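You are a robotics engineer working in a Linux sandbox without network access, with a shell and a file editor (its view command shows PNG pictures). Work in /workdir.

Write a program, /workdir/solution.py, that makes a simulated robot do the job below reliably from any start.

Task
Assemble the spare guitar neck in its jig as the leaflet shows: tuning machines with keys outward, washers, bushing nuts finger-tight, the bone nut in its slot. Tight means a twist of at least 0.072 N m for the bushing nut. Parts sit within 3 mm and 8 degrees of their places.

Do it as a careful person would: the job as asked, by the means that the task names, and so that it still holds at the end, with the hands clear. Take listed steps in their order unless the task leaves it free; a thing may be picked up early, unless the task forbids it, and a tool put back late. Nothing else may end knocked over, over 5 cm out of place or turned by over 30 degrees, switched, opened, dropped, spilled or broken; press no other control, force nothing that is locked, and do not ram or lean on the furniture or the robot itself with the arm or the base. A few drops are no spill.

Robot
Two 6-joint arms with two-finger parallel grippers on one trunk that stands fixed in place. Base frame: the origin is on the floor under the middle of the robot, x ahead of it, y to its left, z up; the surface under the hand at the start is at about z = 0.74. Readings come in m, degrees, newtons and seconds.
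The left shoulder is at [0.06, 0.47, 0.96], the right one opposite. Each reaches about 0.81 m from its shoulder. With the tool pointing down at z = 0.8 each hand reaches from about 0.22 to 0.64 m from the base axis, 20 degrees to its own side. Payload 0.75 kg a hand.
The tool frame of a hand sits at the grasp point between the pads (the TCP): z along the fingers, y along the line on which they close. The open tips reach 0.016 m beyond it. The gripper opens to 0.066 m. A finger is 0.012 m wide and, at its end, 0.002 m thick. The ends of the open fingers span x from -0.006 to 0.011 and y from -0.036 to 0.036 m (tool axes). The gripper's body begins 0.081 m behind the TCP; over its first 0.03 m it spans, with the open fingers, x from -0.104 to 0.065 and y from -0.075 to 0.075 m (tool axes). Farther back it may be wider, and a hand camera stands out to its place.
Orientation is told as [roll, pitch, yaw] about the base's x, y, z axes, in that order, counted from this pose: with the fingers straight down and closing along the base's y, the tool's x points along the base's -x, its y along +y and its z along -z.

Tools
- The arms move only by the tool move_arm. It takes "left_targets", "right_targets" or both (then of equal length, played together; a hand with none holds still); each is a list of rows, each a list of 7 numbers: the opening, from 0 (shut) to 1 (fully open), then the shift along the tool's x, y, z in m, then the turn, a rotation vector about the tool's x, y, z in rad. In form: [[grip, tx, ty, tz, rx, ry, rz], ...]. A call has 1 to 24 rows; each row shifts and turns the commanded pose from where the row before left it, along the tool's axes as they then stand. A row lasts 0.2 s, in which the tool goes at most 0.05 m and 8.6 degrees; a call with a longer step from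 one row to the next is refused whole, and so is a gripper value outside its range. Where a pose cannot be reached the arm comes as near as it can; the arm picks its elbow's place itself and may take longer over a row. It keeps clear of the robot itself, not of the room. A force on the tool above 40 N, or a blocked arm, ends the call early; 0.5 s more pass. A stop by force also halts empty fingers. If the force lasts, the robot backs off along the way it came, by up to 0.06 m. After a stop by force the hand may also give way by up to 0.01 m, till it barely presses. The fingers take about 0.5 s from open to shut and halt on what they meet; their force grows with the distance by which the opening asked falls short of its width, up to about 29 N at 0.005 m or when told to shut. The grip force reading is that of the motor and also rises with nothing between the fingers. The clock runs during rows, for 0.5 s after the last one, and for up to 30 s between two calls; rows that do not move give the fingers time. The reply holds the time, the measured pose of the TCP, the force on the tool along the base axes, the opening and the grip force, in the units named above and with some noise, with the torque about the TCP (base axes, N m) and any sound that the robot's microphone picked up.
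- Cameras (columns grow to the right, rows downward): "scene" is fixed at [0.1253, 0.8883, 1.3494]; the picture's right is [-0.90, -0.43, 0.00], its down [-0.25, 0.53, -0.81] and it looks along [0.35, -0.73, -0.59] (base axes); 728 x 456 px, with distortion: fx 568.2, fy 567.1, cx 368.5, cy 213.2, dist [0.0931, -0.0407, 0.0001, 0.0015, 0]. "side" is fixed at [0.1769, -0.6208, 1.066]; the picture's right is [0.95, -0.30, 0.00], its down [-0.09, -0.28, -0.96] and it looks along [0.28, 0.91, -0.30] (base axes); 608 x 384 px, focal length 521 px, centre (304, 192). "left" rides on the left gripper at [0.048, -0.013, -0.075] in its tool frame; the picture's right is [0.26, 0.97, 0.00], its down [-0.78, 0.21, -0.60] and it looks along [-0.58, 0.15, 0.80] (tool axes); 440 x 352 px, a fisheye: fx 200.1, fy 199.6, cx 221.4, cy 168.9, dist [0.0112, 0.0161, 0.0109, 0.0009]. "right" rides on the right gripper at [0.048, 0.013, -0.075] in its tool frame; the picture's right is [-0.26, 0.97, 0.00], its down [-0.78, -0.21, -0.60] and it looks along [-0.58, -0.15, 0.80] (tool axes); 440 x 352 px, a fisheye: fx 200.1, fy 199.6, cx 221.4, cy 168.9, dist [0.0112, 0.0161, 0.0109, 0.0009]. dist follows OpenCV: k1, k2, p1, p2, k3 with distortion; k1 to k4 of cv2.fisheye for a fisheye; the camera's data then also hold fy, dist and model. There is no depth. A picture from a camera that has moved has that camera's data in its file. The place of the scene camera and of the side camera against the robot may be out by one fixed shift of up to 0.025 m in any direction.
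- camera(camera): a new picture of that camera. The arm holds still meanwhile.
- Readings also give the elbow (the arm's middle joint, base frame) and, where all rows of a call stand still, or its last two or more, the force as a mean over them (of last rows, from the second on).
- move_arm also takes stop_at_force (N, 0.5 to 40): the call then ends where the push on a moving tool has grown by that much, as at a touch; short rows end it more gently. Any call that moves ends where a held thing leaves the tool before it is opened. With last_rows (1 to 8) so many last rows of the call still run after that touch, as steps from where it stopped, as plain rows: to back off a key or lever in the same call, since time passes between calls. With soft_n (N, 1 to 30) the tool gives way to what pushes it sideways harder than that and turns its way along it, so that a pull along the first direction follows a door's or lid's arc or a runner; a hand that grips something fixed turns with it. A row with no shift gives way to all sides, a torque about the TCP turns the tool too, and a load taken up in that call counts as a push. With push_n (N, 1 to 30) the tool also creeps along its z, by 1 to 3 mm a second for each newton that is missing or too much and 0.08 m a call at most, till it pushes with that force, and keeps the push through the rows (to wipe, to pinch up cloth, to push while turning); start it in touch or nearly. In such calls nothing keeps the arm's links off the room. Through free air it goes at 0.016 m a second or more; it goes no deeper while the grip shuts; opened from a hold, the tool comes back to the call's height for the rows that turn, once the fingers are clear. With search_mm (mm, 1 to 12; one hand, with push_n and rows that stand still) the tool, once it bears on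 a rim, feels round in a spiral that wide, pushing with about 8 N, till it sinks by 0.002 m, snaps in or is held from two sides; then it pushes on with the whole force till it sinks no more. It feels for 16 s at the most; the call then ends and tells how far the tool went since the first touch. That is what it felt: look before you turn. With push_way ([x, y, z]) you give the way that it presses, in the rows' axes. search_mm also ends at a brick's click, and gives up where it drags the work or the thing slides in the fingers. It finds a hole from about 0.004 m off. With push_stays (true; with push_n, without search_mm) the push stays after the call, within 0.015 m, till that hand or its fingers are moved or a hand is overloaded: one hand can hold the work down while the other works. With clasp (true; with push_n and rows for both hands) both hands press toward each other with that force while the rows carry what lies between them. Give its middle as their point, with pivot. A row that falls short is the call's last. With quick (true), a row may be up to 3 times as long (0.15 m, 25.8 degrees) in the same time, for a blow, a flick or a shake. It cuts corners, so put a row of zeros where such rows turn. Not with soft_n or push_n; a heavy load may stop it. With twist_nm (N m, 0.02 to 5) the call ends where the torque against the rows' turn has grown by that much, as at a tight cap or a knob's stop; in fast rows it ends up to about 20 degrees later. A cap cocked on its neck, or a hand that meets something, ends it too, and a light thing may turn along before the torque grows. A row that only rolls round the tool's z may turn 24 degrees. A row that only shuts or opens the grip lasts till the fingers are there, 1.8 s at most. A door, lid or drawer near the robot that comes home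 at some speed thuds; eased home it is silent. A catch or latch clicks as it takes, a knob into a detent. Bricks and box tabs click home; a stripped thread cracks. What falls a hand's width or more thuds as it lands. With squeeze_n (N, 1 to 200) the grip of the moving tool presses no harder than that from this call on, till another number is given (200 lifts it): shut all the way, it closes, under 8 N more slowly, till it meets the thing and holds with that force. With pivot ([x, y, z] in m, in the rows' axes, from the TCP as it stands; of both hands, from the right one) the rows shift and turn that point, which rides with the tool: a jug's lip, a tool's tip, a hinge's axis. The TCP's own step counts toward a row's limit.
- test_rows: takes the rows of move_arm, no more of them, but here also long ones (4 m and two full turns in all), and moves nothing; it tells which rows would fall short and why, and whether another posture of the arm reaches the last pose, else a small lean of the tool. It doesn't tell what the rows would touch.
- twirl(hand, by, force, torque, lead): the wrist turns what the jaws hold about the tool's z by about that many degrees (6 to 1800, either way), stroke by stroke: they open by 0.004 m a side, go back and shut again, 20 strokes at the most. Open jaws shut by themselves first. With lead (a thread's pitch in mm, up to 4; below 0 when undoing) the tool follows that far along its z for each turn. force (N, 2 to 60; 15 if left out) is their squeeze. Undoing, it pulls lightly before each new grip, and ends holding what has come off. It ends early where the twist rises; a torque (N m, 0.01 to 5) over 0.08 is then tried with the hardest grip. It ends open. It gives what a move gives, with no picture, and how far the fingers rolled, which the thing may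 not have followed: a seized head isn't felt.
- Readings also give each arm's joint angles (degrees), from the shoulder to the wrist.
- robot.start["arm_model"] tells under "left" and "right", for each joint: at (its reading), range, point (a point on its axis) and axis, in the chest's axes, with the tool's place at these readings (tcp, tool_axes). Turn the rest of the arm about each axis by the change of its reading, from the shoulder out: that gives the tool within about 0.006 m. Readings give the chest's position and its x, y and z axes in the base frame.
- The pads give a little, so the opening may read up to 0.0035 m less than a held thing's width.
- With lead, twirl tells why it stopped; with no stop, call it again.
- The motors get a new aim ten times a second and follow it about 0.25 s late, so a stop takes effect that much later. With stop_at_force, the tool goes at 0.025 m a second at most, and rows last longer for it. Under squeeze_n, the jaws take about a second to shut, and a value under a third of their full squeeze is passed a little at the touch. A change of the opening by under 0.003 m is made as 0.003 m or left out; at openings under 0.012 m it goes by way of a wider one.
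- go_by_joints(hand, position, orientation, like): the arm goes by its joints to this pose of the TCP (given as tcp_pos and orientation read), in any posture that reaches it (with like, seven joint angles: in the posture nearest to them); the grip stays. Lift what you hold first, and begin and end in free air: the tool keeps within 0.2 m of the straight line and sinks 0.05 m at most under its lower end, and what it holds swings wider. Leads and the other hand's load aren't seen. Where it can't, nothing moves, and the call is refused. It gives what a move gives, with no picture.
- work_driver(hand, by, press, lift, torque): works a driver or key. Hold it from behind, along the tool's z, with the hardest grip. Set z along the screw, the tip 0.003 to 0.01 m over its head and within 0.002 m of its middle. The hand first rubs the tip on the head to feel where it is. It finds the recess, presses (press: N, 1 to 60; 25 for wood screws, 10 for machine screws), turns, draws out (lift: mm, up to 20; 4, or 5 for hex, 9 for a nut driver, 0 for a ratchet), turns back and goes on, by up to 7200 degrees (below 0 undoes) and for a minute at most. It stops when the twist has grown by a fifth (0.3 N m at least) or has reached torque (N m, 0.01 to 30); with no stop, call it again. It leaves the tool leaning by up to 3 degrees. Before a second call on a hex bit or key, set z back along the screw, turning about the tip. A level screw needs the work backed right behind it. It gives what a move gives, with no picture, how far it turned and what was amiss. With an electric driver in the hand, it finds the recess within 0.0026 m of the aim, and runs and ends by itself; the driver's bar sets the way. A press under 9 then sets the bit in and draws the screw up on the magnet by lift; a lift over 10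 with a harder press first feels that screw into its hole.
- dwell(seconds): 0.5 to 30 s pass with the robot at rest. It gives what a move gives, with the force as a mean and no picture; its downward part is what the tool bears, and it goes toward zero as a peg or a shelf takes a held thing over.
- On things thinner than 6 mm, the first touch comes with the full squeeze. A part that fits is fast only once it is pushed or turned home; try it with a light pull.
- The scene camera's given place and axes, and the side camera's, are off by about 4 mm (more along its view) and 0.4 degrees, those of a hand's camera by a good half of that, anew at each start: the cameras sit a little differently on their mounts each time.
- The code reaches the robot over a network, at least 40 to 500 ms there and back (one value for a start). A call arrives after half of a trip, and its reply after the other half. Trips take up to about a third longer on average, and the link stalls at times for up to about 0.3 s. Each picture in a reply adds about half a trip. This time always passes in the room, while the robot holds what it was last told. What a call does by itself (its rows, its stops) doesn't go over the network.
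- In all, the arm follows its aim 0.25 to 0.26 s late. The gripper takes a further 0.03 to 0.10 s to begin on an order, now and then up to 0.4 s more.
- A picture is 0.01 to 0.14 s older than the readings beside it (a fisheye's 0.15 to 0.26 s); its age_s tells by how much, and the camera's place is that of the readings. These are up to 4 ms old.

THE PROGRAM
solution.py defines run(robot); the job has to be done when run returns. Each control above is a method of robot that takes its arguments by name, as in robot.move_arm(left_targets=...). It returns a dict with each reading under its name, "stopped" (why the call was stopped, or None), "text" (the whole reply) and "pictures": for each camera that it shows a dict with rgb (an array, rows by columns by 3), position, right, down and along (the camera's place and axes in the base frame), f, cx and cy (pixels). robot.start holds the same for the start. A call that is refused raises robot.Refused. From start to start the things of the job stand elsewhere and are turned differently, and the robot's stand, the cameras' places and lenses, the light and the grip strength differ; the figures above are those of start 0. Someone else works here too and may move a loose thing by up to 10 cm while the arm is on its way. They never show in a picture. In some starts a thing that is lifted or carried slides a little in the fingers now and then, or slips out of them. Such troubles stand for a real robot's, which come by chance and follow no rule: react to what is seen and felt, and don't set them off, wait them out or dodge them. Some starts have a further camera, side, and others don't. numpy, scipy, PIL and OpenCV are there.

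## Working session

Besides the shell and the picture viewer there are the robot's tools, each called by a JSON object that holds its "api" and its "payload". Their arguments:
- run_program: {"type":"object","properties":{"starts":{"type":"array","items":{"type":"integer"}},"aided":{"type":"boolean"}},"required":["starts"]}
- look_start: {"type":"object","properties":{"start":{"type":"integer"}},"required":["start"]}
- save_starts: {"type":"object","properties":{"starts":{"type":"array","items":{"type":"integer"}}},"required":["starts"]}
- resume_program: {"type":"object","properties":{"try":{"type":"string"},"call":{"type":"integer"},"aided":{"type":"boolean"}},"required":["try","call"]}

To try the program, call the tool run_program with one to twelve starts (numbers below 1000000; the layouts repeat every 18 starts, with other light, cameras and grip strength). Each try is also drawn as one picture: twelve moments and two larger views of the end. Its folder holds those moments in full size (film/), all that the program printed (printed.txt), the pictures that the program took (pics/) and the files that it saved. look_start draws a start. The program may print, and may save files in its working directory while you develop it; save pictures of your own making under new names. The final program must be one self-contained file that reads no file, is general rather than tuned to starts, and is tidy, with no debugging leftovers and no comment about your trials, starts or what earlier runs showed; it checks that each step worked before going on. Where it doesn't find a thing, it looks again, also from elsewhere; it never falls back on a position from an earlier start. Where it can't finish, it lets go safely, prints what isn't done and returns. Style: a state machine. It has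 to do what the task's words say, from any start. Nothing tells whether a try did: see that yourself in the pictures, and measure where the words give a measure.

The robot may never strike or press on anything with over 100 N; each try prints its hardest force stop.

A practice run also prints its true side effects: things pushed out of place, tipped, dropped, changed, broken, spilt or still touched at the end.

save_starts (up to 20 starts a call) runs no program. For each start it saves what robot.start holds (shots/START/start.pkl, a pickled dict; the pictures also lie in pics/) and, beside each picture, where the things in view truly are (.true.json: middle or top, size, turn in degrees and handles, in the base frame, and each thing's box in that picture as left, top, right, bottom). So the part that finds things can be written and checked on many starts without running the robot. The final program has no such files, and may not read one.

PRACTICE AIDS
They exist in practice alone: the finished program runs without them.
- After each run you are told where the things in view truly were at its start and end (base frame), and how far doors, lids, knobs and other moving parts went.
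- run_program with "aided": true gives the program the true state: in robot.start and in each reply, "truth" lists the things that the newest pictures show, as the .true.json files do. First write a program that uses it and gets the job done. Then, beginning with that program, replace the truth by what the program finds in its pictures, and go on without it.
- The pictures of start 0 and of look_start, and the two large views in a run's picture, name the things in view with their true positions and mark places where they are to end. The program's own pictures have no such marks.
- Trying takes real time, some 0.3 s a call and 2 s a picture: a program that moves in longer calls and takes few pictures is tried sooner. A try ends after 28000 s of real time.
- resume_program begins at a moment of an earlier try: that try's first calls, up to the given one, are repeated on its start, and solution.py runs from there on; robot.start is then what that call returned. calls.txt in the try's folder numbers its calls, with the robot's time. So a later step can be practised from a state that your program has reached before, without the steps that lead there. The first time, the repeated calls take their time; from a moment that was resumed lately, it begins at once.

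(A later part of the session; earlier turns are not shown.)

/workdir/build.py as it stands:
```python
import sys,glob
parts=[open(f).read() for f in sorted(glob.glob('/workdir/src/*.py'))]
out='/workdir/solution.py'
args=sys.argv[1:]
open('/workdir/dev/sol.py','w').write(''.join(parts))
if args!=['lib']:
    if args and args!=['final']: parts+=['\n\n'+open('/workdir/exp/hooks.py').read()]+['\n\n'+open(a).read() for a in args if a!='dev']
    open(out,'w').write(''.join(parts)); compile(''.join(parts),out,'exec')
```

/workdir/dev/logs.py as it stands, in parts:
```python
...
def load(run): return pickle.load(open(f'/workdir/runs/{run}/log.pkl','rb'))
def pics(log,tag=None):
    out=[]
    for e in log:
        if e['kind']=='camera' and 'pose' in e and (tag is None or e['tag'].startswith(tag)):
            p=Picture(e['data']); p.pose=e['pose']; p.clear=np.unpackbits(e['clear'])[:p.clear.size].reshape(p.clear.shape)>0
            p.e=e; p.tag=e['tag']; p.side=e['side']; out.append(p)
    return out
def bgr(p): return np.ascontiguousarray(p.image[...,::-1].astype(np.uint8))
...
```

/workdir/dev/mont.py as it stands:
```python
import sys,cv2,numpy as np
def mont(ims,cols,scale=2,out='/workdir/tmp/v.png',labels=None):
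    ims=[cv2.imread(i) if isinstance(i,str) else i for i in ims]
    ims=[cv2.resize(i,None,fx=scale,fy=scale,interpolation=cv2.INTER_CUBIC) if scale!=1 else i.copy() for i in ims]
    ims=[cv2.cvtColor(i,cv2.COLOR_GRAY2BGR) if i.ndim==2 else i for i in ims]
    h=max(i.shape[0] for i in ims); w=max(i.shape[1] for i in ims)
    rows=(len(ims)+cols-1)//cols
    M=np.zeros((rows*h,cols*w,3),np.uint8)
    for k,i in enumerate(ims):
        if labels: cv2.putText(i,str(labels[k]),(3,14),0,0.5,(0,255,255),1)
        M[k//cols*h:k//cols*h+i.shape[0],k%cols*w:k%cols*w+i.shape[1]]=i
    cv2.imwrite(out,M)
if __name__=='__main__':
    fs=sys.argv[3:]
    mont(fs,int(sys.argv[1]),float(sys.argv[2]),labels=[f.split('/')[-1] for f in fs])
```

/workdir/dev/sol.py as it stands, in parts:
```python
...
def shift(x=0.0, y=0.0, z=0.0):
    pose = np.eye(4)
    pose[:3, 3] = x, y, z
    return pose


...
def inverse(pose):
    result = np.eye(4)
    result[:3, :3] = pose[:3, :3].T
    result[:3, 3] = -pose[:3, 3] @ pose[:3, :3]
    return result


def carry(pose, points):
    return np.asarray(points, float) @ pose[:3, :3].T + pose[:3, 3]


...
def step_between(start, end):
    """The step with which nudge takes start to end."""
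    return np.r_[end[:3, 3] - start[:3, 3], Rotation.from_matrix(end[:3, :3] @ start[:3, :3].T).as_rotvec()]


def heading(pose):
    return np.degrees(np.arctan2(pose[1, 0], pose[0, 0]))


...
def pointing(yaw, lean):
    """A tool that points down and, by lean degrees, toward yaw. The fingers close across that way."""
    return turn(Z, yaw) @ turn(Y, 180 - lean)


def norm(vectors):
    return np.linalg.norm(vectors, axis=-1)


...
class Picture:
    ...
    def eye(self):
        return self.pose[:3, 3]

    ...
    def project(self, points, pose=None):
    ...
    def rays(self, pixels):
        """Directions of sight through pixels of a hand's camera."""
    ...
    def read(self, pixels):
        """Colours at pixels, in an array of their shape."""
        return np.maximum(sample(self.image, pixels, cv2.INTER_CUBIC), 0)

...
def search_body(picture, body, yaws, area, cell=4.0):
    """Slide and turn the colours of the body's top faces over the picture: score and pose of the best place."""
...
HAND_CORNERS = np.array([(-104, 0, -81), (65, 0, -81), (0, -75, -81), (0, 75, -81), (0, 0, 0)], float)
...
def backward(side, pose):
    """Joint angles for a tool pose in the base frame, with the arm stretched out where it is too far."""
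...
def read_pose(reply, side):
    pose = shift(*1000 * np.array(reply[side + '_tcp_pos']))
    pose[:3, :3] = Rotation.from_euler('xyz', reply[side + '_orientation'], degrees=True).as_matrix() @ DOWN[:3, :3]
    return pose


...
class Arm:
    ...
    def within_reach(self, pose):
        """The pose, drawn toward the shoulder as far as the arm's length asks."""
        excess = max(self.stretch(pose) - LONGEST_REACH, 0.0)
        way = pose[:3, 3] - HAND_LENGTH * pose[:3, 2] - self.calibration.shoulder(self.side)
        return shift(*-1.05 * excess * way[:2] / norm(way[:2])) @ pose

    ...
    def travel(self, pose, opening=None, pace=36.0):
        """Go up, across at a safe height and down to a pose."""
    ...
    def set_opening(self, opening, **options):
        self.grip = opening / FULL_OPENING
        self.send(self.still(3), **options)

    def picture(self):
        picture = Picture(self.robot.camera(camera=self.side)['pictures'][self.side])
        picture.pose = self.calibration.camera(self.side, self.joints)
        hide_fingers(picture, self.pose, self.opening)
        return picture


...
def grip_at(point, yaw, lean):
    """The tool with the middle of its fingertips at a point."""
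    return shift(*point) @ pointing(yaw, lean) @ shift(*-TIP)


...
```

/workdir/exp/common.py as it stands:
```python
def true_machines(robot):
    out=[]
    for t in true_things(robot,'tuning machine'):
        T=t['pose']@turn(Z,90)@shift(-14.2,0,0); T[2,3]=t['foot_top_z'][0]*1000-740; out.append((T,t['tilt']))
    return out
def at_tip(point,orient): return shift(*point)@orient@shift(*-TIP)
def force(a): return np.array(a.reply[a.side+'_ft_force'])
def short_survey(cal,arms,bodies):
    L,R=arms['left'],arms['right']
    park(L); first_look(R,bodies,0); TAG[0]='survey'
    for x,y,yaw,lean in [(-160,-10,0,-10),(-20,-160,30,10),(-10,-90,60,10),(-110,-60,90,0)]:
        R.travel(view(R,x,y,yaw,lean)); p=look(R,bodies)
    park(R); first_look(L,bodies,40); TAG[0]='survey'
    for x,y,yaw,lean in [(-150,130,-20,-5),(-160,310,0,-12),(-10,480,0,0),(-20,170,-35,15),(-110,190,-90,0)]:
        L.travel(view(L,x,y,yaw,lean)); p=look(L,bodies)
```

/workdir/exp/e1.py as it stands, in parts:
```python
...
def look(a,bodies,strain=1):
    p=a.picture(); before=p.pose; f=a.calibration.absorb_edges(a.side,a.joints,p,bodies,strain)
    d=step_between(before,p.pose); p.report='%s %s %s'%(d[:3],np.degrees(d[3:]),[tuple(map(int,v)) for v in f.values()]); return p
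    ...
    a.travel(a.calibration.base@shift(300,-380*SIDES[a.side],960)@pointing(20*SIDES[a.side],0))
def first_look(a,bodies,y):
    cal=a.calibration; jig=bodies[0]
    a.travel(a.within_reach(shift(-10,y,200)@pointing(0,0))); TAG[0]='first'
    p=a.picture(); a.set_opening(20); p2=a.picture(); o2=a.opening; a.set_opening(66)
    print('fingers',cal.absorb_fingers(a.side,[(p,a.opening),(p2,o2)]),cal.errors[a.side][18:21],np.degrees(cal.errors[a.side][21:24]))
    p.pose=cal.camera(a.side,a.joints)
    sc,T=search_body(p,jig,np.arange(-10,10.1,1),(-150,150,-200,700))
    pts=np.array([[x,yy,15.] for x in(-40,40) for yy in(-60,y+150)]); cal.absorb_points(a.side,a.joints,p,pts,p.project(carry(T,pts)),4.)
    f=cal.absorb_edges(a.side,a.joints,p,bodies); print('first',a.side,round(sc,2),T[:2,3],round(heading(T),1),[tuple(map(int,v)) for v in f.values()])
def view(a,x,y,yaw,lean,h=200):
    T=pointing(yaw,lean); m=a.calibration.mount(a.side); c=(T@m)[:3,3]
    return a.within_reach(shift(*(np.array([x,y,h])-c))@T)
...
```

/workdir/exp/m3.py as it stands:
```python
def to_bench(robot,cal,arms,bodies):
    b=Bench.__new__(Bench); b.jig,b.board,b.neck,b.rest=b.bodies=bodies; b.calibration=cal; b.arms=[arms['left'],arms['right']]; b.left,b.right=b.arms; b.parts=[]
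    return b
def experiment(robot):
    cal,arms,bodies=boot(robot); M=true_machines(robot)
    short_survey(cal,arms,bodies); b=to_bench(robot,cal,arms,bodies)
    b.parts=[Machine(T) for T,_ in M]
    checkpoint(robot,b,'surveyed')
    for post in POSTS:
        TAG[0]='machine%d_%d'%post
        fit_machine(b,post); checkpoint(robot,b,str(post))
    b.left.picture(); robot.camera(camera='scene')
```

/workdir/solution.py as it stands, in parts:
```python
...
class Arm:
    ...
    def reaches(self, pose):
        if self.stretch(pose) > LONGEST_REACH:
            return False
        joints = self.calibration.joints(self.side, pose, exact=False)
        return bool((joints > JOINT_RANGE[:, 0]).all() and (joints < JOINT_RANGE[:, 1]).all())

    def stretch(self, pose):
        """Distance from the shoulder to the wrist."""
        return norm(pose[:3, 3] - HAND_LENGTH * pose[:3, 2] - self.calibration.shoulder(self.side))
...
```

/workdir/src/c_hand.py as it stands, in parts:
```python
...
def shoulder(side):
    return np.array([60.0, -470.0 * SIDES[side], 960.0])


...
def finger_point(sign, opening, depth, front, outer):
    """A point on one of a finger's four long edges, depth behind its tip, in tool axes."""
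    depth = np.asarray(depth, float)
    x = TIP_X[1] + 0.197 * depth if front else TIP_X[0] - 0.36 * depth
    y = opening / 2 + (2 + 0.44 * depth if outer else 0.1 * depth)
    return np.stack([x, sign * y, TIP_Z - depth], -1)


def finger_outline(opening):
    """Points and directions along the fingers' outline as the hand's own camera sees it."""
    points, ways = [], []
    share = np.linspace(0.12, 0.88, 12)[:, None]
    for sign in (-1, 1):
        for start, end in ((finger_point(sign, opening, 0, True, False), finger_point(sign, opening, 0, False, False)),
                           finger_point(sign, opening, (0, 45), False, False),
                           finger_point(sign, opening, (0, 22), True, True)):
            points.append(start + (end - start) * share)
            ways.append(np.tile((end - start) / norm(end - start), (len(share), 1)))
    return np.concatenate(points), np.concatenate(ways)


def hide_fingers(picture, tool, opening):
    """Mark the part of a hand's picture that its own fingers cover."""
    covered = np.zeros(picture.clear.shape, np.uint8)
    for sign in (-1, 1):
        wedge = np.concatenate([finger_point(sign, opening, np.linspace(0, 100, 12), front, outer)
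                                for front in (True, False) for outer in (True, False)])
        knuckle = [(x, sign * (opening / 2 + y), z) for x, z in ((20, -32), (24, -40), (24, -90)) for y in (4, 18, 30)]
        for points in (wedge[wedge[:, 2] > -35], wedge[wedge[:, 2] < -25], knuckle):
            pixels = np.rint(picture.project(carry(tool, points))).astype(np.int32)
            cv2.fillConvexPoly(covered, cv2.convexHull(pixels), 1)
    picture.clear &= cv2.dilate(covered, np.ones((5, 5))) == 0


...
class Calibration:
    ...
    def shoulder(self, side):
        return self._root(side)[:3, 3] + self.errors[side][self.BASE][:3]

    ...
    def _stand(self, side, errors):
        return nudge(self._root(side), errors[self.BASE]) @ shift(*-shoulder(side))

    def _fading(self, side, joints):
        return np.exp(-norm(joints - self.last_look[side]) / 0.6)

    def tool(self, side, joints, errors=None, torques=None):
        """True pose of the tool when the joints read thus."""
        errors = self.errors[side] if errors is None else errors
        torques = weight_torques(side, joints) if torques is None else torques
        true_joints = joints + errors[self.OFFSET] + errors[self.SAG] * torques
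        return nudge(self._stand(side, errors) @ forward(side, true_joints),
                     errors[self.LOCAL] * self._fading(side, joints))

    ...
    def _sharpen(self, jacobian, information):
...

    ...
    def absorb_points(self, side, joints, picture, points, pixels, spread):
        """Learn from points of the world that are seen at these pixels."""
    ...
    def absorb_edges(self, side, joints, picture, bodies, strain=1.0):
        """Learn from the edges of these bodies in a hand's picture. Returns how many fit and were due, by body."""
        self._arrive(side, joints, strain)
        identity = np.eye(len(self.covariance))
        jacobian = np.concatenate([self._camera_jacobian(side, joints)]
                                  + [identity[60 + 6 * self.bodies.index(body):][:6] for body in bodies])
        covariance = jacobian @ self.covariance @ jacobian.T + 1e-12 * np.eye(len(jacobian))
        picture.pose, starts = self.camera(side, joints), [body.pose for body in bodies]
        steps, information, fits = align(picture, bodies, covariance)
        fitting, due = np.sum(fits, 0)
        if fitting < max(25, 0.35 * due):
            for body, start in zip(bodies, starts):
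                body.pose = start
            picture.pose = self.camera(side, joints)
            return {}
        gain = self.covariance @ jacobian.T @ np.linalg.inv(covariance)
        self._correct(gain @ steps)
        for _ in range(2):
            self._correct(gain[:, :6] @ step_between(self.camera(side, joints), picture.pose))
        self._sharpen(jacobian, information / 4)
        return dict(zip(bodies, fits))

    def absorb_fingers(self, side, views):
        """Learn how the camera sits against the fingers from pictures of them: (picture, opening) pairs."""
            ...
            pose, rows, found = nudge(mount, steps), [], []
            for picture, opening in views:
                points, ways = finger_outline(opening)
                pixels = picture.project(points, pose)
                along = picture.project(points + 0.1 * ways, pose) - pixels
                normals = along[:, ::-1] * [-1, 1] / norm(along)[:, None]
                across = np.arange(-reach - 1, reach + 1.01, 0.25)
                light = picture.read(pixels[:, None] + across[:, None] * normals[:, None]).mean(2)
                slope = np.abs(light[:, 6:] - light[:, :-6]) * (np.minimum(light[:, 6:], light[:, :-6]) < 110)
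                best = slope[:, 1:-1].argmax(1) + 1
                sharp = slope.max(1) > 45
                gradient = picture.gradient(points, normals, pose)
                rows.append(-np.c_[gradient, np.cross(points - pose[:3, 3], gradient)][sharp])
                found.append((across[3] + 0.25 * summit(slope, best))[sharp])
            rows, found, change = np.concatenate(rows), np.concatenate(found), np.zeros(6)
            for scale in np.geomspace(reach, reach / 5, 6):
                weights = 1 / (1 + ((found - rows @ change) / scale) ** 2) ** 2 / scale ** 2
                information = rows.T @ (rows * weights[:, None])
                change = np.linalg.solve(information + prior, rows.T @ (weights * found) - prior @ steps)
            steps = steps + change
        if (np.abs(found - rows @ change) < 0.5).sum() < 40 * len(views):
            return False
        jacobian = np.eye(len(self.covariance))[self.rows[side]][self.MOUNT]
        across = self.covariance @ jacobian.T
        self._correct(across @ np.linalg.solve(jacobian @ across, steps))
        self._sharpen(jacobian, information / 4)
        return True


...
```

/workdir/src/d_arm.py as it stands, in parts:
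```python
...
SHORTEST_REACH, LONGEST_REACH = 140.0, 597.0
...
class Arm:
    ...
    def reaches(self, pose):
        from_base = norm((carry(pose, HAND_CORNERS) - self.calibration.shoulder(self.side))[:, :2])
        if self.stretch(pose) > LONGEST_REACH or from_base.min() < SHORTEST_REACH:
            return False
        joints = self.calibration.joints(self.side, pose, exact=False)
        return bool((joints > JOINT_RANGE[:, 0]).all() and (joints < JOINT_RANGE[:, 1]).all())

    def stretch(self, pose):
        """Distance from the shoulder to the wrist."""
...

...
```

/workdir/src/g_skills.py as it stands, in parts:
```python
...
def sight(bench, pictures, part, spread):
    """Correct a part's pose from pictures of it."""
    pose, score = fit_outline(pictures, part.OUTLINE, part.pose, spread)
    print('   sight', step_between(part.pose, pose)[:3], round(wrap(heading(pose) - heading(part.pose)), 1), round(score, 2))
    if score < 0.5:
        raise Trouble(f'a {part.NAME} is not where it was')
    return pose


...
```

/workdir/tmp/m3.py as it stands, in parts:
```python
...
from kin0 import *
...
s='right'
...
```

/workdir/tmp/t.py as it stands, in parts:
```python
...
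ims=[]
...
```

View /workdir/tmp/v.png

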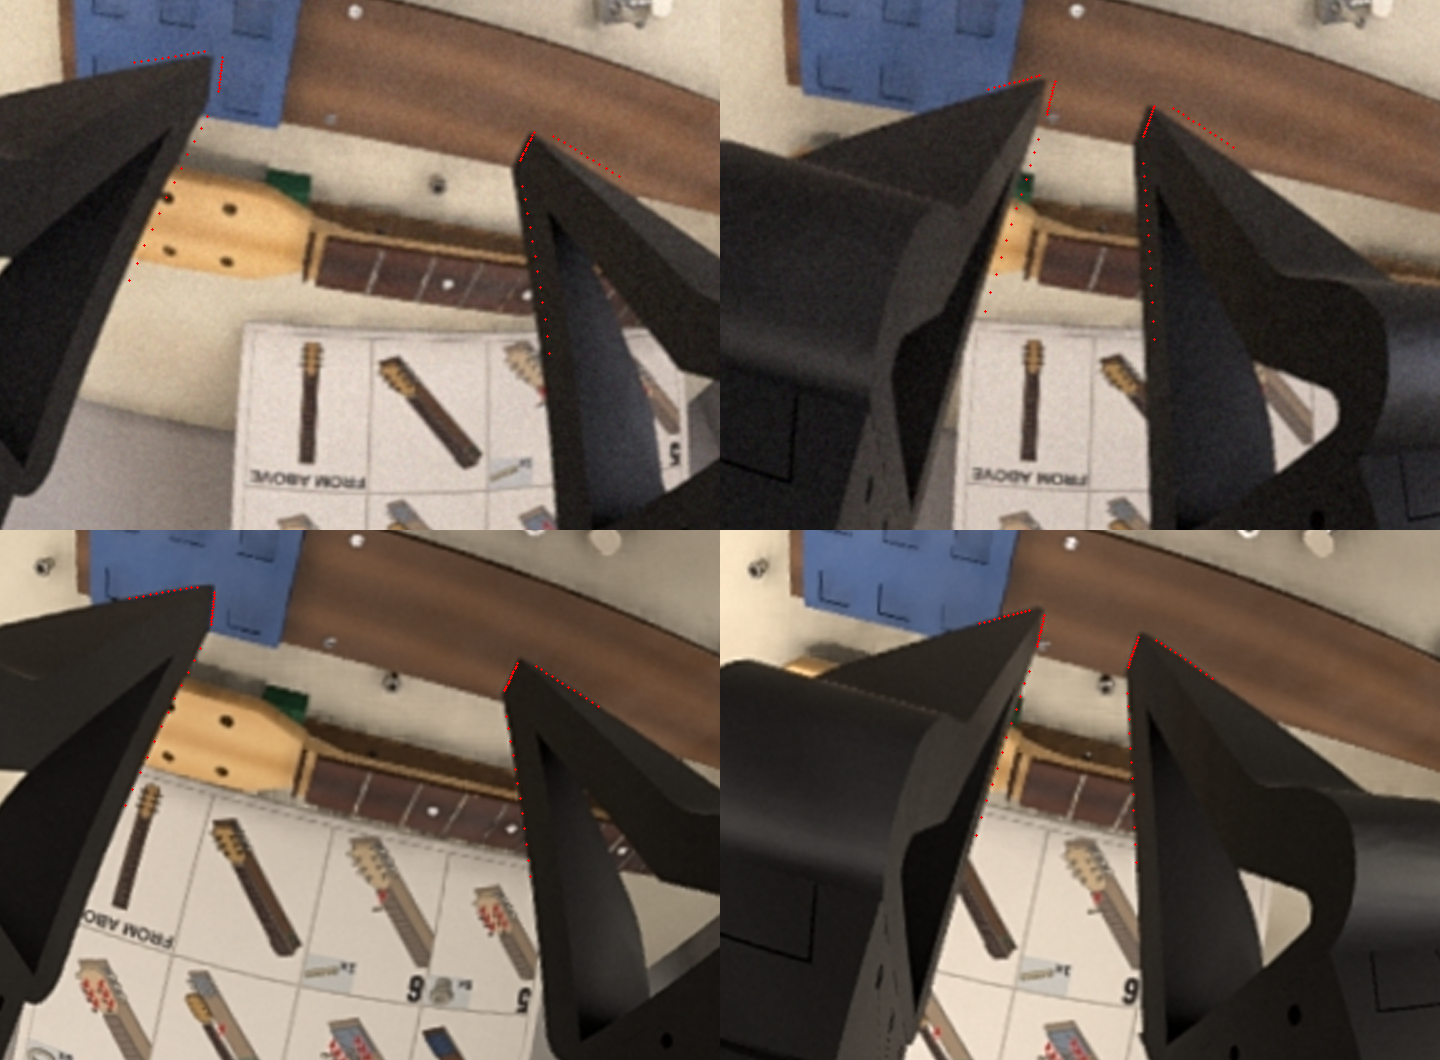

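```bash
cd /workdir; python3 - <<'E'
s=open('src/c_hand.py').read()
old=s[s.index("def finger_outline"):s.index("def hide_fingers")]
new='''def finger_outline(opening):
    """Points along the fingers' outline as the hand's own camera sees it, and directions that keep the finger on the right."""
    points, ways = [], []
    share = np.linspace(0.12, 0.88, 12)[:, None]
    for sign in (-1, 1):
        for start, end in ((finger_point(sign, opening, 0, True, False), finger_point(sign, opening, 0, False, False)),
                           finger_point(sign, opening, (0, 45), False, False),
                           finger_point(sign, opening, (22, 0), True, True)):
            points.append(start + (end - start) * share)
            ways.append(np.tile(sign * (start - end) / norm(end - start), (len(share), 1)))
    return np.concatenate(points), np.concatenate(ways)


'''
s=s.replace(old,new)
s=s.replace('''                slope = np.abs(light[:, 6:] - light[:, :-6]) * (np.minimum(light[:, 6:], light[:, :-6]) < 110)
''','''                slope = (light[:, :-6] - light[:, 6:]) * (light[:, 6:] < 110)
''')
s=s.replace("sharp = slope.max(1) > 45","sharp = slope.max(1) > 30")
s=s.replace("< 0.5).sum() < 40 * len(views):","< 0.5).sum() < 25 * len(views):")
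s=s.replace("self._sharpen(jacobian, information / 4)\n        return True","self._sharpen(jacobian, information / (2 * len(views)))\n        return True")
open('src/c_hand.py','w').write(s)
e=open('exp/e1.py').read()
old=e[e.index("def first_look"):e.index("def view(")]
new='''def first_look(a,bodies,y):
    cal=a.calibration; jig=bodies[0]
    a.travel(a.within_reach(shift(-10,y,200)@pointing(0,0)),opening=20); TAG[0]='first'
    p2=a.picture(); o2=a.opening; a.set_opening(66); p=a.picture(); a.views=[(p,a.opening),(p2,o2)]
    steep=p.rays(np.stack(np.indices(p.clear.shape)[::-1],-1))[...,2]<-.6; clear=p.clear; p.clear=clear&steep
    sc,T=search_body(p,jig,np.arange(-10,10.1,1),(-150,150,-200,700)); p.clear=clear
    pts=np.array([[x,yy,15.] for x in(-40,40) for yy in(-60,y+150)]); cal.absorb_points(a.side,a.joints,p,pts,p.project(carry(T,pts)),4.)
    f=cal.absorb_edges(a.side,a.joints,p,bodies); print('first',a.side,round(sc,2),T[:2,3],round(heading(T),1),[tuple(map(int,v)) for v in f.values()])
'''
e=e.replace(old,new); open('exp/e1.py','w').write(e)
c=open('exp/common.py').read()
c=c.replace("p=look(R,bodies)\n","p=look(R,bodies); R.views.append((p,R.opening))\n    print('fingers',cal.absorb_fingers('right',R.views),cal.errors['right'][18:21]); del R.views\n")
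c=c.replace("p=look(L,bodies)\n","p=look(L,bodies); L.views.append((p,L.opening))\n    print('fingers',cal.absorb_fingers('left',L.views),cal.errors['left'][18:21]); del L.views\n")
open('exp/common.py','w').write(c)
E
python3 build.py exp/e1.py exp/common.py exp/m3.py;  python3 tmp/t.py
```

```text
014_start0 left 2 True [1.16 1.55 1.21] [ 0.02 -0.02  0.  ]
014_start0 left 7 True [1.08 1.43 1.38] [-0.04 -0.02 -0.04]
014_start0 right 2 True [-1.13 -1.53  3.22] [ 0.07 -0.08  0.19]
014_start0 right 6 True [-0.94 -1.48  3.39] [ 0.1  -0.26  0.2 ]
014_start23 left 2 True [ 3.46  1.4  -2.9 ] [-0.06  0.03 -0.02]
014_start23 left 7 True [ 3.56  1.34 -2.77] [-0.11 -0.05 -0.02]
014_start23 right 2 True [ 3.36 -2.8  -2.63] [-0.02 -0.02  0.32]
014_start23 right 6 True [ 3.27 -2.81 -2.49] [-0.03 -0.02  0.34]
```

{"api": "run_program", "payload": {"starts": [0,23], "aided": true}}

```text
start 0: the program ran to its end; ended at 135 s after 67 calls; force stops 0; side effects: none; picture: runs/016_start0/film.png
truly, at the start (base frame, m): guitar neck middle [0.633, 0.215, 0.775], turned -90.0 degrees; tuning machine middle [0.39, 0.483, 0.76], turned 97.0 degrees; washer middle [0.383, 0.117, 0.749], turned -96.0 degrees; tuning machine middle [0.358, 0.346, 0.76], turned -98.0 degrees; washer middle [0.375, 0.076, 0.749], turned -71.0 degrees; tuning machine middle [0.436, 0.217, 0.76], turned 27.0 degrees; washer middle [0.403, 0.043, 0.757], turned -90.0 degrees; tuning machine middle [0.403, 0.398, 0.76], turned -80.0 degrees; washer middle [0.403, 0.007, 0.757], turned -90.0 degrees; tuning machine middle [0.433, 0.559, 0.76], turned -110.0 degrees; washer middle [0.363, -0.029, 0.749], turned -91.0 degrees; tuning machine middle [0.347, 0.27, 0.76], turned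 -62.0 degrees; washer middle [0.403, -0.065, 0.757], turned -90.0 degrees; bone nut middle [0.383, -0.103, 0.76], turned -90.0 degrees; bushing nut middle [0.364, 0.44, 0.746], turned 124.0 degrees; bushing nut middle [0.604, 0.255, 0.746], turned -33.0 degrees
truly, at the end (base frame, m): guitar neck middle [0.633, 0.215, 0.775], turned -90.0 degrees; tuning machine middle [0.39, 0.483, 0.76], turned 97.0 degrees; washer middle [0.383, 0.117, 0.749], turned -96.0 degrees; tuning machine middle [0.358, 0.346, 0.76], turned -98.0 degrees; washer middle [0.375, 0.076, 0.749], turned -71.0 degrees; tuning machine middle [0.554, 0.015, 0.78], turned -90.0 degrees; washer middle [0.403, 0.043, 0.757], turned -90.0 degrees; tuning machine middle [0.403, 0.398, 0.76], turned -80.0 degrees; washer middle [0.403, 0.007, 0.757], turned -90.0 degrees; tuning machine middle [0.433, 0.559, 0.76], turned -110.0 degrees; washer middle [0.363, -0.029, 0.749], turned -91.0 degrees; tuning machine middle [0.456, 0.037, 0.76], turned -14.0 degrees; washer middle [0.403, -0.065, 0.757], turned -90.0 degrees; bone nut middle [0.383, -0.103, 0.76], turned -90.0 degrees; bushing nut middle [0.364, 0.44, 0.746], turned 124.0 degrees; bushing nut middle [0.604, 0.255, 0.746], turned -33.0 degrees
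jig 0.71 [524.  -35.2] 0.0
first right 0.48 [-7.52  5.41] -4.0 [(100, 108), (53, 55), (36, 70), (0, 0)]
fingers True [-0.89 -1.42  3.42]
first left 0.52 [ 2.77 -7.05] 2.0 [(82, 102), (65, 67), (44, 62), (0, 0)]
fingers True [1.21 1.55 1.48]
== checkpoint surveyed call 30 t=59
direct (23.0, 40.0) left 4.2 [-74.65 229.6 ] 148
   sight [-0.77  0.38 -0.17] -0.4 1.11
   sight [0.21 0.12 0.11] 0.2 1.17
   picked [-0.11  0.21 -0.45] 18.9
   sight [0.24 0.39 0.75] 0.0 1.06
   sight [-0.51  0.16 -0.06] -0.0 1.24
   seat [-0.32  1.21  0.69] 0.5 0.3
== checkpoint (23.0, 40.0) call 48 t=97
via (23.0, 0.0) left 3.6 [-182.64  288.58] 176 [-68.  50.] 75.0
   sight [-1.13  0.41 -0.24] 1.6 0.99
   sight [-0.17 -0.19 -0.45] 0.2 1.08
   picked [ 0.77 -0.43  0.9 ] 18.9
   sight [1.7 0.3 0.6] 0.0 0.88
   sight [-0.21  0.62  0.43] 0.0 0.91
direct (23.0, 0.0) right 3.7 [-65.82  49.41] 148
   sight [ 0.35 -1.25  0.23] 0.2 0.47
CRASH Trouble('a tuning machine is not where it was') [('run', 1279), ('experiment', 1376), ('fit_machine', 1231), ('pick', 1150), ('sight', 1143)]

start 23: the program ran to its end; ended at 194 s after 116 calls; force stops 0; side effects: nk tuner1 is still touched; nk tuner1 does not stay where it was left; picture: runs/016_start23/film.png
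truly, at the start (base frame, m): guitar neck middle [0.533, 0.115, 0.775], turned -90.0 degrees; tuning machine middle [0.33, 0.478, 0.76], turned -96.0 degrees; washer middle [0.284, 0.026, 0.749], turned -83.0 degrees; tuning machine middle [0.256, 0.248, 0.76], turned 80.0 degrees; washer middle [0.279, -0.012, 0.749], turned -98.0 degrees; tuning machine middle [0.352, 0.238, 0.76], turned 43.0 degrees; washer middle [0.316, -0.043, 0.749], turned -92.0 degrees; tuning machine middle [0.244, 0.38, 0.76], turned 63.0 degrees; washer middle [0.282, -0.087, 0.749], turned -103.0 degrees; tuning machine middle [0.239, 0.116, 0.76], turned -135.0 degrees; washer middle [0.286, -0.124, 0.749], turned -84.0 degrees; tuning machine middle [0.323, 0.099, 0.76], turned -112.0 degrees; washer middle [0.273, -0.162, 0.749], turned -88.0 degrees; bone nut middle [0.283, -0.203, 0.76], turned -90.0 degrees; bushing nut middle [0.469, 0.01, 0.746], turned 115.0 degrees; bushing nut middle [0.269, -0.229, 0.754], turned -174.0 degrees
truly, at the end (base frame, m): guitar neck middle [0.533, 0.115, 0.775], turned -90.0 degrees; tuning machine middle [0.33, 0.478, 0.76], turned -96.0 degrees; washer middle [0.284, 0.026, 0.749], turned -83.0 degrees; tuning machine middle [0.345, -0.063, 0.793], turned 18.0 degrees; washer middle [0.279, -0.012, 0.749], turned -98.0 degrees; tuning machine middle [0.352, 0.238, 0.76], turned 43.0 degrees; washer middle [0.316, -0.043, 0.749], turned -92.0 degrees; tuning machine middle [0.244, 0.38, 0.76], turned 63.0 degrees; washer middle [0.282, -0.087, 0.749], turned -103.0 degrees; tuning machine middle [0.454, -0.085, 0.78], turned -90.0 degrees; washer middle [0.286, -0.124, 0.749], turned -84.0 degrees; tuning machine middle [0.454, -0.125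, 0.781], turned -90.0 degrees; washer middle [0.273, -0.162, 0.749], turned -88.0 degrees; bone nut middle [0.283, -0.203, 0.76], turned -90.0 degrees; bushing nut middle [0.469, 0.01, 0.746], turned 115.0 degrees; bushing nut middle [0.269, -0.229, 0.754], turned -174.0 degrees
jig 0.5 [ 412.  -111.2] 0.0
first right 0.51 [-3.52  5.41] -4.0 [(131, 137), (7, 7), (24, 86), (0, 0)]
fingers True [ 3.2  -2.8  -2.52]
first left 0.51 [-6.77 28.95] -2.0 [(64, 92), (65, 67), (28, 58), (0, 0)]
fingers True [ 3.69  1.31 -2.66]
== checkpoint surveyed call 30 t=50
direct (23.0, 40.0) right 4.7 [-188.14  251.29] 168
   sight [-0.74  0.16  0.18] 2.2 0.93
   sight [ 0.35 -0.33  0.26] -0.7 0.8
   picked [ 0.86 -0.46  0.9 ] 19.099999999999998
   sight [-0.23  0.66 -0.27] 0.0 0.81
   sight [-0.14  0.26 -0.55] -0.0 0.8
   seat [-0.47 -0.23  0.25] 0.1 0.3
== checkpoint (23.0, 40.0) call 50 t=84
via (23.0, 0.0) left 4.6 [-107.27  229.57] 160 [-68.  50.] 105.00000000000001
   sight [-1.17 -0.24  0.37] 3.1 0.97
   sight [ 0.11  0.53 -0.21] -0.8 0.9
   picked [-0.31 -0.41  0.14] 19.099999999999998
   sight [-0.04  0.91 -0.56] -0.0 0.8
   sight [0.4  0.33 0.68] -0.0 1.08
direct (23.0, 0.0) right 4.0 [-66.18  48.9 ] 152
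   sight [ 0.06  0.38 -0.34] 0.4 1.25
   sight [ 0.23 -0.05  0.05] 0.7 1.18
   picked [0.89 0.02 0.31] 19.099999999999998
   sight [0.57 0.06 0.41] 0.0 1.04
   sight [ 0.4  -0.35  0.43] 0.0 0.99
   seat [ 0.06 -0.5   0.66] 0.1 0.1
== checkpoint (23.0, 0.0) call 91 t=153
via (23.0, -40.0) left 4.6 [-147.12  370.78] 160 [-68.  50.] 105.00000000000001
   sight [-0.33  0.19 -0.43] -0.4 0.92
   sight [ 0.27 -0.34 -0.3 ] -0.7 0.93
   picked [-1.83  0.29 23.05] 4.6
   sight [-0.02  0.02  0.28] 0.0 0.62
   sight [-0.1   0.04 -0.38] -0.0 0.46
CRASH Trouble('a tuning machine is not where it was') [('run', 1279), ('experiment', 1376), ('fit_machine', 1236), ('put_down', 1178), ('in_hand', 1165), ('sight', 1143)]
```

```bash
cd /workdir; cat > tmp/t.py <<'E'
import sys,time; sys.path.insert(0,'dev')
from logs import *
log=load('016_start23')
for e in log:
    if 96<e.get('n',0)<114: print(e['n'],e['kind'],e['reply'].get('left_joint angles'),e['reply'].get('left_tcp_pos'),e['reply'].get('left_ft_force'),e['args'].get('position') and np.array(e['args']['position'])*1000,e['reply'].get('stopped'))
P=pics(log); Q=pics(load('016_start0'))
mont([bgr(p) for p in P[-4:]+Q[-4:]],4,1,labels=[p.e['n'] for p in P[-4:]+Q[-4:]])
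E
python3 tmp/t.py | cut -c1-200
```

```text
97 camera None None None None None
98 move_arm [54.8, 12.4, 0.0, 141.4, -49.8, 21.5, -92.0] [0.2754, 0.2614, 0.7834] [0.1, -0.1, 2.9] None None
99 move_arm [54.8, 12.4, 0.0, 141.4, -49.8, 21.5, -92.0] [0.2754, 0.2614, 0.7833] [0.4, -0.6, 3.2] None None
100 move_arm [55.8, 11.8, 0.0, 140.4, -44.0, 24.7, -97.5] [0.2713, 0.2618, 0.7876] [1.0, 1.8, -5.5] None None
101 move_arm [55.3, 12.5, 0.0, 141.3, -50.0, 21.7, -91.7] [0.2744, 0.2591, 0.7836] [0.7, -2.1, 3.0] None None
102 move_arm [55.4, 11.6, 0.0, 140.7, -44.3, 24.8, -97.2] [0.2726, 0.2651, 0.7878] [0.0, 2.4, -4.9] None None
103 move_arm [55.3, 12.1, 0.0, 141.7, -50.4, 21.7, -91.3] [0.2738, 0.2616, 0.7844] [1.3, -1.1, 3.9] None None
104 move_arm [55.1, 12.1, 0.0, 141.9, -50.3, 21.3, -91.6] [0.2733, 0.2618, 0.7838] [1.1, -2.3, 3.0] None None
105 move_arm [55.0, 4.6, 0.0, 140.6, -34.4, 28.8, -108.0] [0.2708, 0.2643, 0.8193] [-0.8, 0.1, -6.5] None None
106 camera None None None None None
107 move_arm [56.2, 11.8, 0.0, 114.9, -16.8, 45.2, -37.1] [0.3122, 0.167, 0.8695] [-2.9, 6.5, 0.7] None None
108 move_arm [57.2, 26.7, 0.0, 90.5, -6.8, 51.5, 50.2] [0.3432, 0.0642, 0.8692] [-5.0, 8.7, 0.1] None None
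109 move_arm [59.0, 49.3, 0.0, 61.3, 6.9, 54.2, 158.2] [0.3524, -0.0539, 0.8131] [1.1, -0.9, 2.8] None None
110 camera None None None None None
```

View /workdir/tmp/v.png

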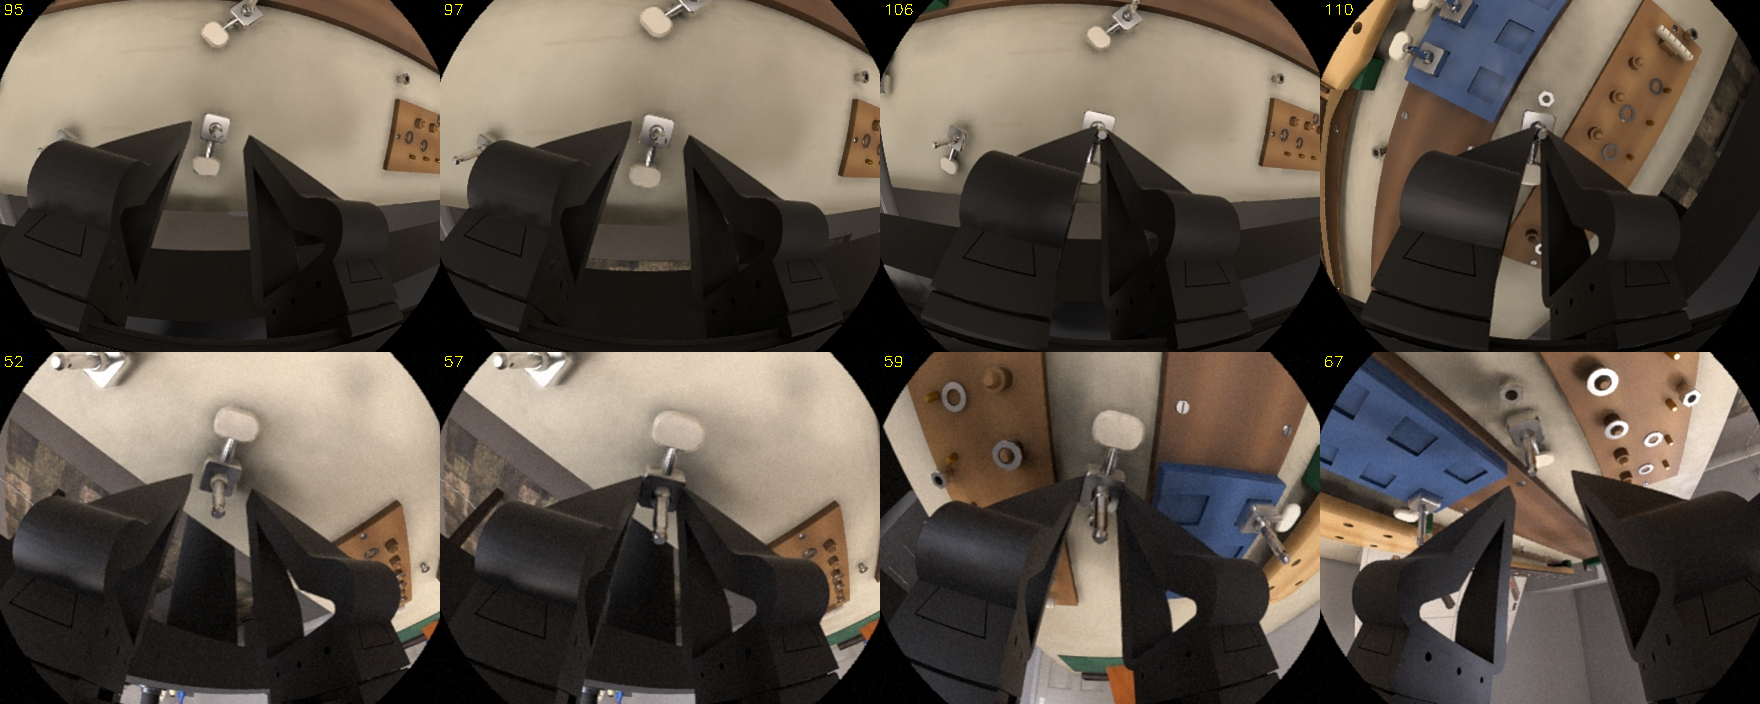

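```bash
cd /workdir; cat > exp/t1.py <<'E'
def experiment(robot):
    cmd=read_pose(robot.start,'left')
    for y in (50,200,300,470,580):
        for yaw,lean in [(180,16),(180,0),(180,-16),(180,-32),(0,0),(0,16),(90,0)]:
            def bad(x):
                P=grip_at((x,y,747),yaw,lean); st=step_between(np.eye(4),inverse(cmd)@P)
                t=robot.test_rows(left_targets=[[0.5,*map(float,st[:3]/1000),*map(float,st[3:])]])['text']
                return 'no clear posture' in t or 'no posture' in t,P
            lo,hi=170,426
            for k in range(5):
                m=(lo+hi)/2
                if bad(m)[0]: lo=m
                else: hi=m
            P=grip_at((hi,y,747),yaw,lean); C=carry(P,HAND_CORNERS); c=C[C[:,0].argmin()]
            print(y,yaw,lean,'tip x',hi,'corner',c.round(),'d',round(norm(c[:2]-[60,470])),np.degrees(backward('left',P)).round())
E
python3 build.py exp/t1.py
```

```text
(no output)
```

{"api": "run_program", "payload": {"starts": [23], "aided": true}}

```text
start 23: the program ran to its end; ended at 9 s after 175 calls; force stops 0; side effects: none; picture: runs/017_start23/film.png
truly, at the start (base frame, m): guitar neck middle [0.533, 0.115, 0.775], turned -90.0 degrees; tuning machine middle [0.33, 0.478, 0.76], turned -96.0 degrees; washer middle [0.284, 0.026, 0.749], turned -83.0 degrees; tuning machine middle [0.256, 0.248, 0.76], turned 80.0 degrees; washer middle [0.279, -0.012, 0.749], turned -98.0 degrees; tuning machine middle [0.352, 0.238, 0.76], turned 43.0 degrees; washer middle [0.316, -0.043, 0.749], turned -92.0 degrees; tuning machine middle [0.244, 0.38, 0.76], turned 63.0 degrees; washer middle [0.282, -0.087, 0.749], turned -103.0 degrees; tuning machine middle [0.239, 0.116, 0.76], turned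 -135.0 degrees; washer middle [0.286, -0.124, 0.749], turned -84.0 degrees; tuning machine middle [0.323, 0.099, 0.76], turned -112.0 degrees; washer middle [0.273, -0.162, 0.749], turned -88.0 degrees; bone nut middle [0.283, -0.203, 0.76], turned -90.0 degrees; bushing nut middle [0.469, 0.01, 0.746], turned 115.0 degrees; bushing nut middle [0.269, -0.229, 0.754], turned -174.0 degrees
truly, at the end (base frame, m): guitar neck middle [0.533, 0.115, 0.775], turned -90.0 degrees; tuning machine middle [0.33, 0.478, 0.76], turned -96.0 degrees; washer middle [0.284, 0.026, 0.749], turned -83.0 degrees; tuning machine middle [0.256, 0.248, 0.76], turned 80.0 degrees; washer middle [0.279, -0.012, 0.749], turned -98.0 degrees; tuning machine middle [0.352, 0.238, 0.76], turned 43.0 degrees; washer middle [0.316, -0.043, 0.749], turned -92.0 degrees; tuning machine middle [0.244, 0.38, 0.76], turned 63.0 degrees; washer middle [0.282, -0.087, 0.749], turned -103.0 degrees; tuning machine middle [0.239, 0.116, 0.76], turned -135.0 degrees; washer middle [0.286, -0.124, 0.749], turned -84.0 degrees; tuning machine middle [0.323, 0.099, 0.76], turned -112.0 degrees; washer middle [0.273, -0.162, 0.749], turned -88.0 degrees; bone nut middle [0.283, -0.203, 0.76], turned -90.0 degrees; bushing nut middle [0.469, 0.01, 0.746], turned 115.0 degrees; bushing nut middle [0.269, -0.229, 0.754], turned -174.0 degrees
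50 90 0 tip x 234.0 corner [159.  53. 844.] d 428 [ -67.   37.   95.    0.   48. -157.]
200 180 16 tip x 186.0 corner [109. 200. 870.] d 274 [-56.  23. 126. -20.  42. 140.]
200 180 0 tip x 210.0 corner [103. 200. 844.] d 273 [-61.  20. 130.  -0.  30. 119.]
200 180 -16 tip x 314.0 corner [184. 200. 810.] d 297 [-55.  24. 125.  32.  25.  97.]
200 180 -32 tip x 346.0 corner [204. 200. 772.] d 306 [-58.  27. 128.  77.  27.  51.]
200 0 0 tip x 202.0 corner [140. 200. 844.] d 282 [-62.  20. 131.   0.  30. -62.]
200 0 16 tip x 266.0 corner [180. 200. 823.] d 296 [-61.  21. 130.  35.  25. -92.]
200 90 0 tip x 234.0 corner [159. 203. 844.] d 284 [ -57.   21.  128.    0.   31. -147.]
300 180 16 tip x 186.0 corner [109. 300. 870.] d 177 [-43.  15. 143. -19.  35. 154.]
300 180 0 tip x 210.0 corner [103. 300. 844.] d 175 [-49.  11. 148.  -0.  21. 131.]
300 180 -16 tip x 314.0 corner [184. 300. 810.] d 210 [-42.  16. 141.  47.  15.  94.]
300 180 -32 tip x 346.0 corner [204. 300. 772.] d 223 [-45.  21. 144. 112.  24.  26.]
300 0 0 tip x 202.0 corner [140. 300. 844.] d 188 [-49.  11. 148.   0.  21. -49.]
300 0 16 tip x 266.0 corner [180. 300. 823.] d 208 [ -49.   13.  147.   55.   15. -101.]
300 90 0 tip x 234.0 corner [159. 303. 844.] d 194 [ -44.   13.  144.    0.   23. -134.]
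470 180 16 tip x 426 corner [349. 470. 870.] d 289 [   0.   34.  103.    0.   59. -180.]
470 180 0 tip x 426 corner [319. 470. 844.] d 259 [   0.   26.  118.    0.   36. -180.]
470 180 -16 tip x 314.0 corner [184. 470. 810.] d 124 [   0.   11.  154. -180.    1.   -0.]
470 180 -32 tip x 402.0 corner [260. 470. 772.] d 200 [   0.   20.  147. -180.   20.   -0.]
470 0 0 tip x 226.0 corner [164. 470. 844.] d 104 [  0.   6. 159.   0.  15.   0.]
470 0 16 tip x 266.0 corner [180. 470. 823.] d 120 [  0.   7. 163. 180.   6. 180.]
470 90 0 tip x 250.0 corner [175. 473. 844.] d 115 [  1.   8. 155.   0.  17. -89.]
580 180 16 tip x 194.0 corner [117. 580. 870.] d 124 [  30.   13.  149.   15.   33. -163.]
580 180 0 tip x 242.0 corner [135. 580. 844.] d 133 [  32.   10.  151.    0.   19. -148.]
580 180 -16 tip x 322.0 corner [192. 580. 810.] d 172 [ 29.  14. 147. -58.   9. -95.]
580 180 -32 tip x 346.0 corner [204. 580. 772.] d 181 [  33.   19.  152. -137.   25.  -12.]
580 0 0 tip x 226.0 corner [164. 580. 844.] d 152 [ 33.   9. 152.  -0.  19.  33.]
580 0 16 tip x 266.0 corner [180. 580. 823.] d 163 [ 36.  10. 156. -81.  10. 116.]
580 90 0 tip x 250.0 corner [175. 583. 844.] d 162 [ 31.  11. 148.   0.  21. -59.]
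```

```bash
cd /workdir; python3 - <<'E'
s=open('src/d_arm.py').read()
s=s.replace('''        from_base = norm((carry(pose, HAND_CORNERS) - self.calibration.shoulder(self.side))[:, :2])
        if self.stretch(pose) > LONGEST_REACH or from_base.min() < SHORTEST_REACH:
            return False
''','''        if self.stretch(pose) > LONGEST_REACH:
            return False
        corners = carry(self.calibration.to_base(self.side) @ pose, HAND_CORNERS) - shoulder(self.side)
        in_stand = (corners @ (1, 0, 0.6) < 43) & (corners[:, 2] < -92)
        if in_stand.any() or norm(corners[:, :2]).min() < SHORTEST_REACH:
            return False
''')
open('src/d_arm.py','w').write(s)
s=open('src/c_hand.py').read()
s=s.replace('''    def _fading(self''','''    def to_base(self, side):
        return inverse(self._stand(side, self.errors[side]))

    def _fading(self''')
s=s.replace('''        errors = self.errors[side]
        to_base = inverse(self._stand(side, errors))
''','''        errors, to_base = self.errors[side], self.to_base(side)
''')
open('src/c_hand.py','w').write(s)
s=open('src/g_skills.py').read()
s=s.replace("score < 0.5","score < 0.3")
open('src/g_skills.py','w').write(s)
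E
python3 build.py exp/e1.py exp/common.py exp/m3.py
```

```text
(no output)
```

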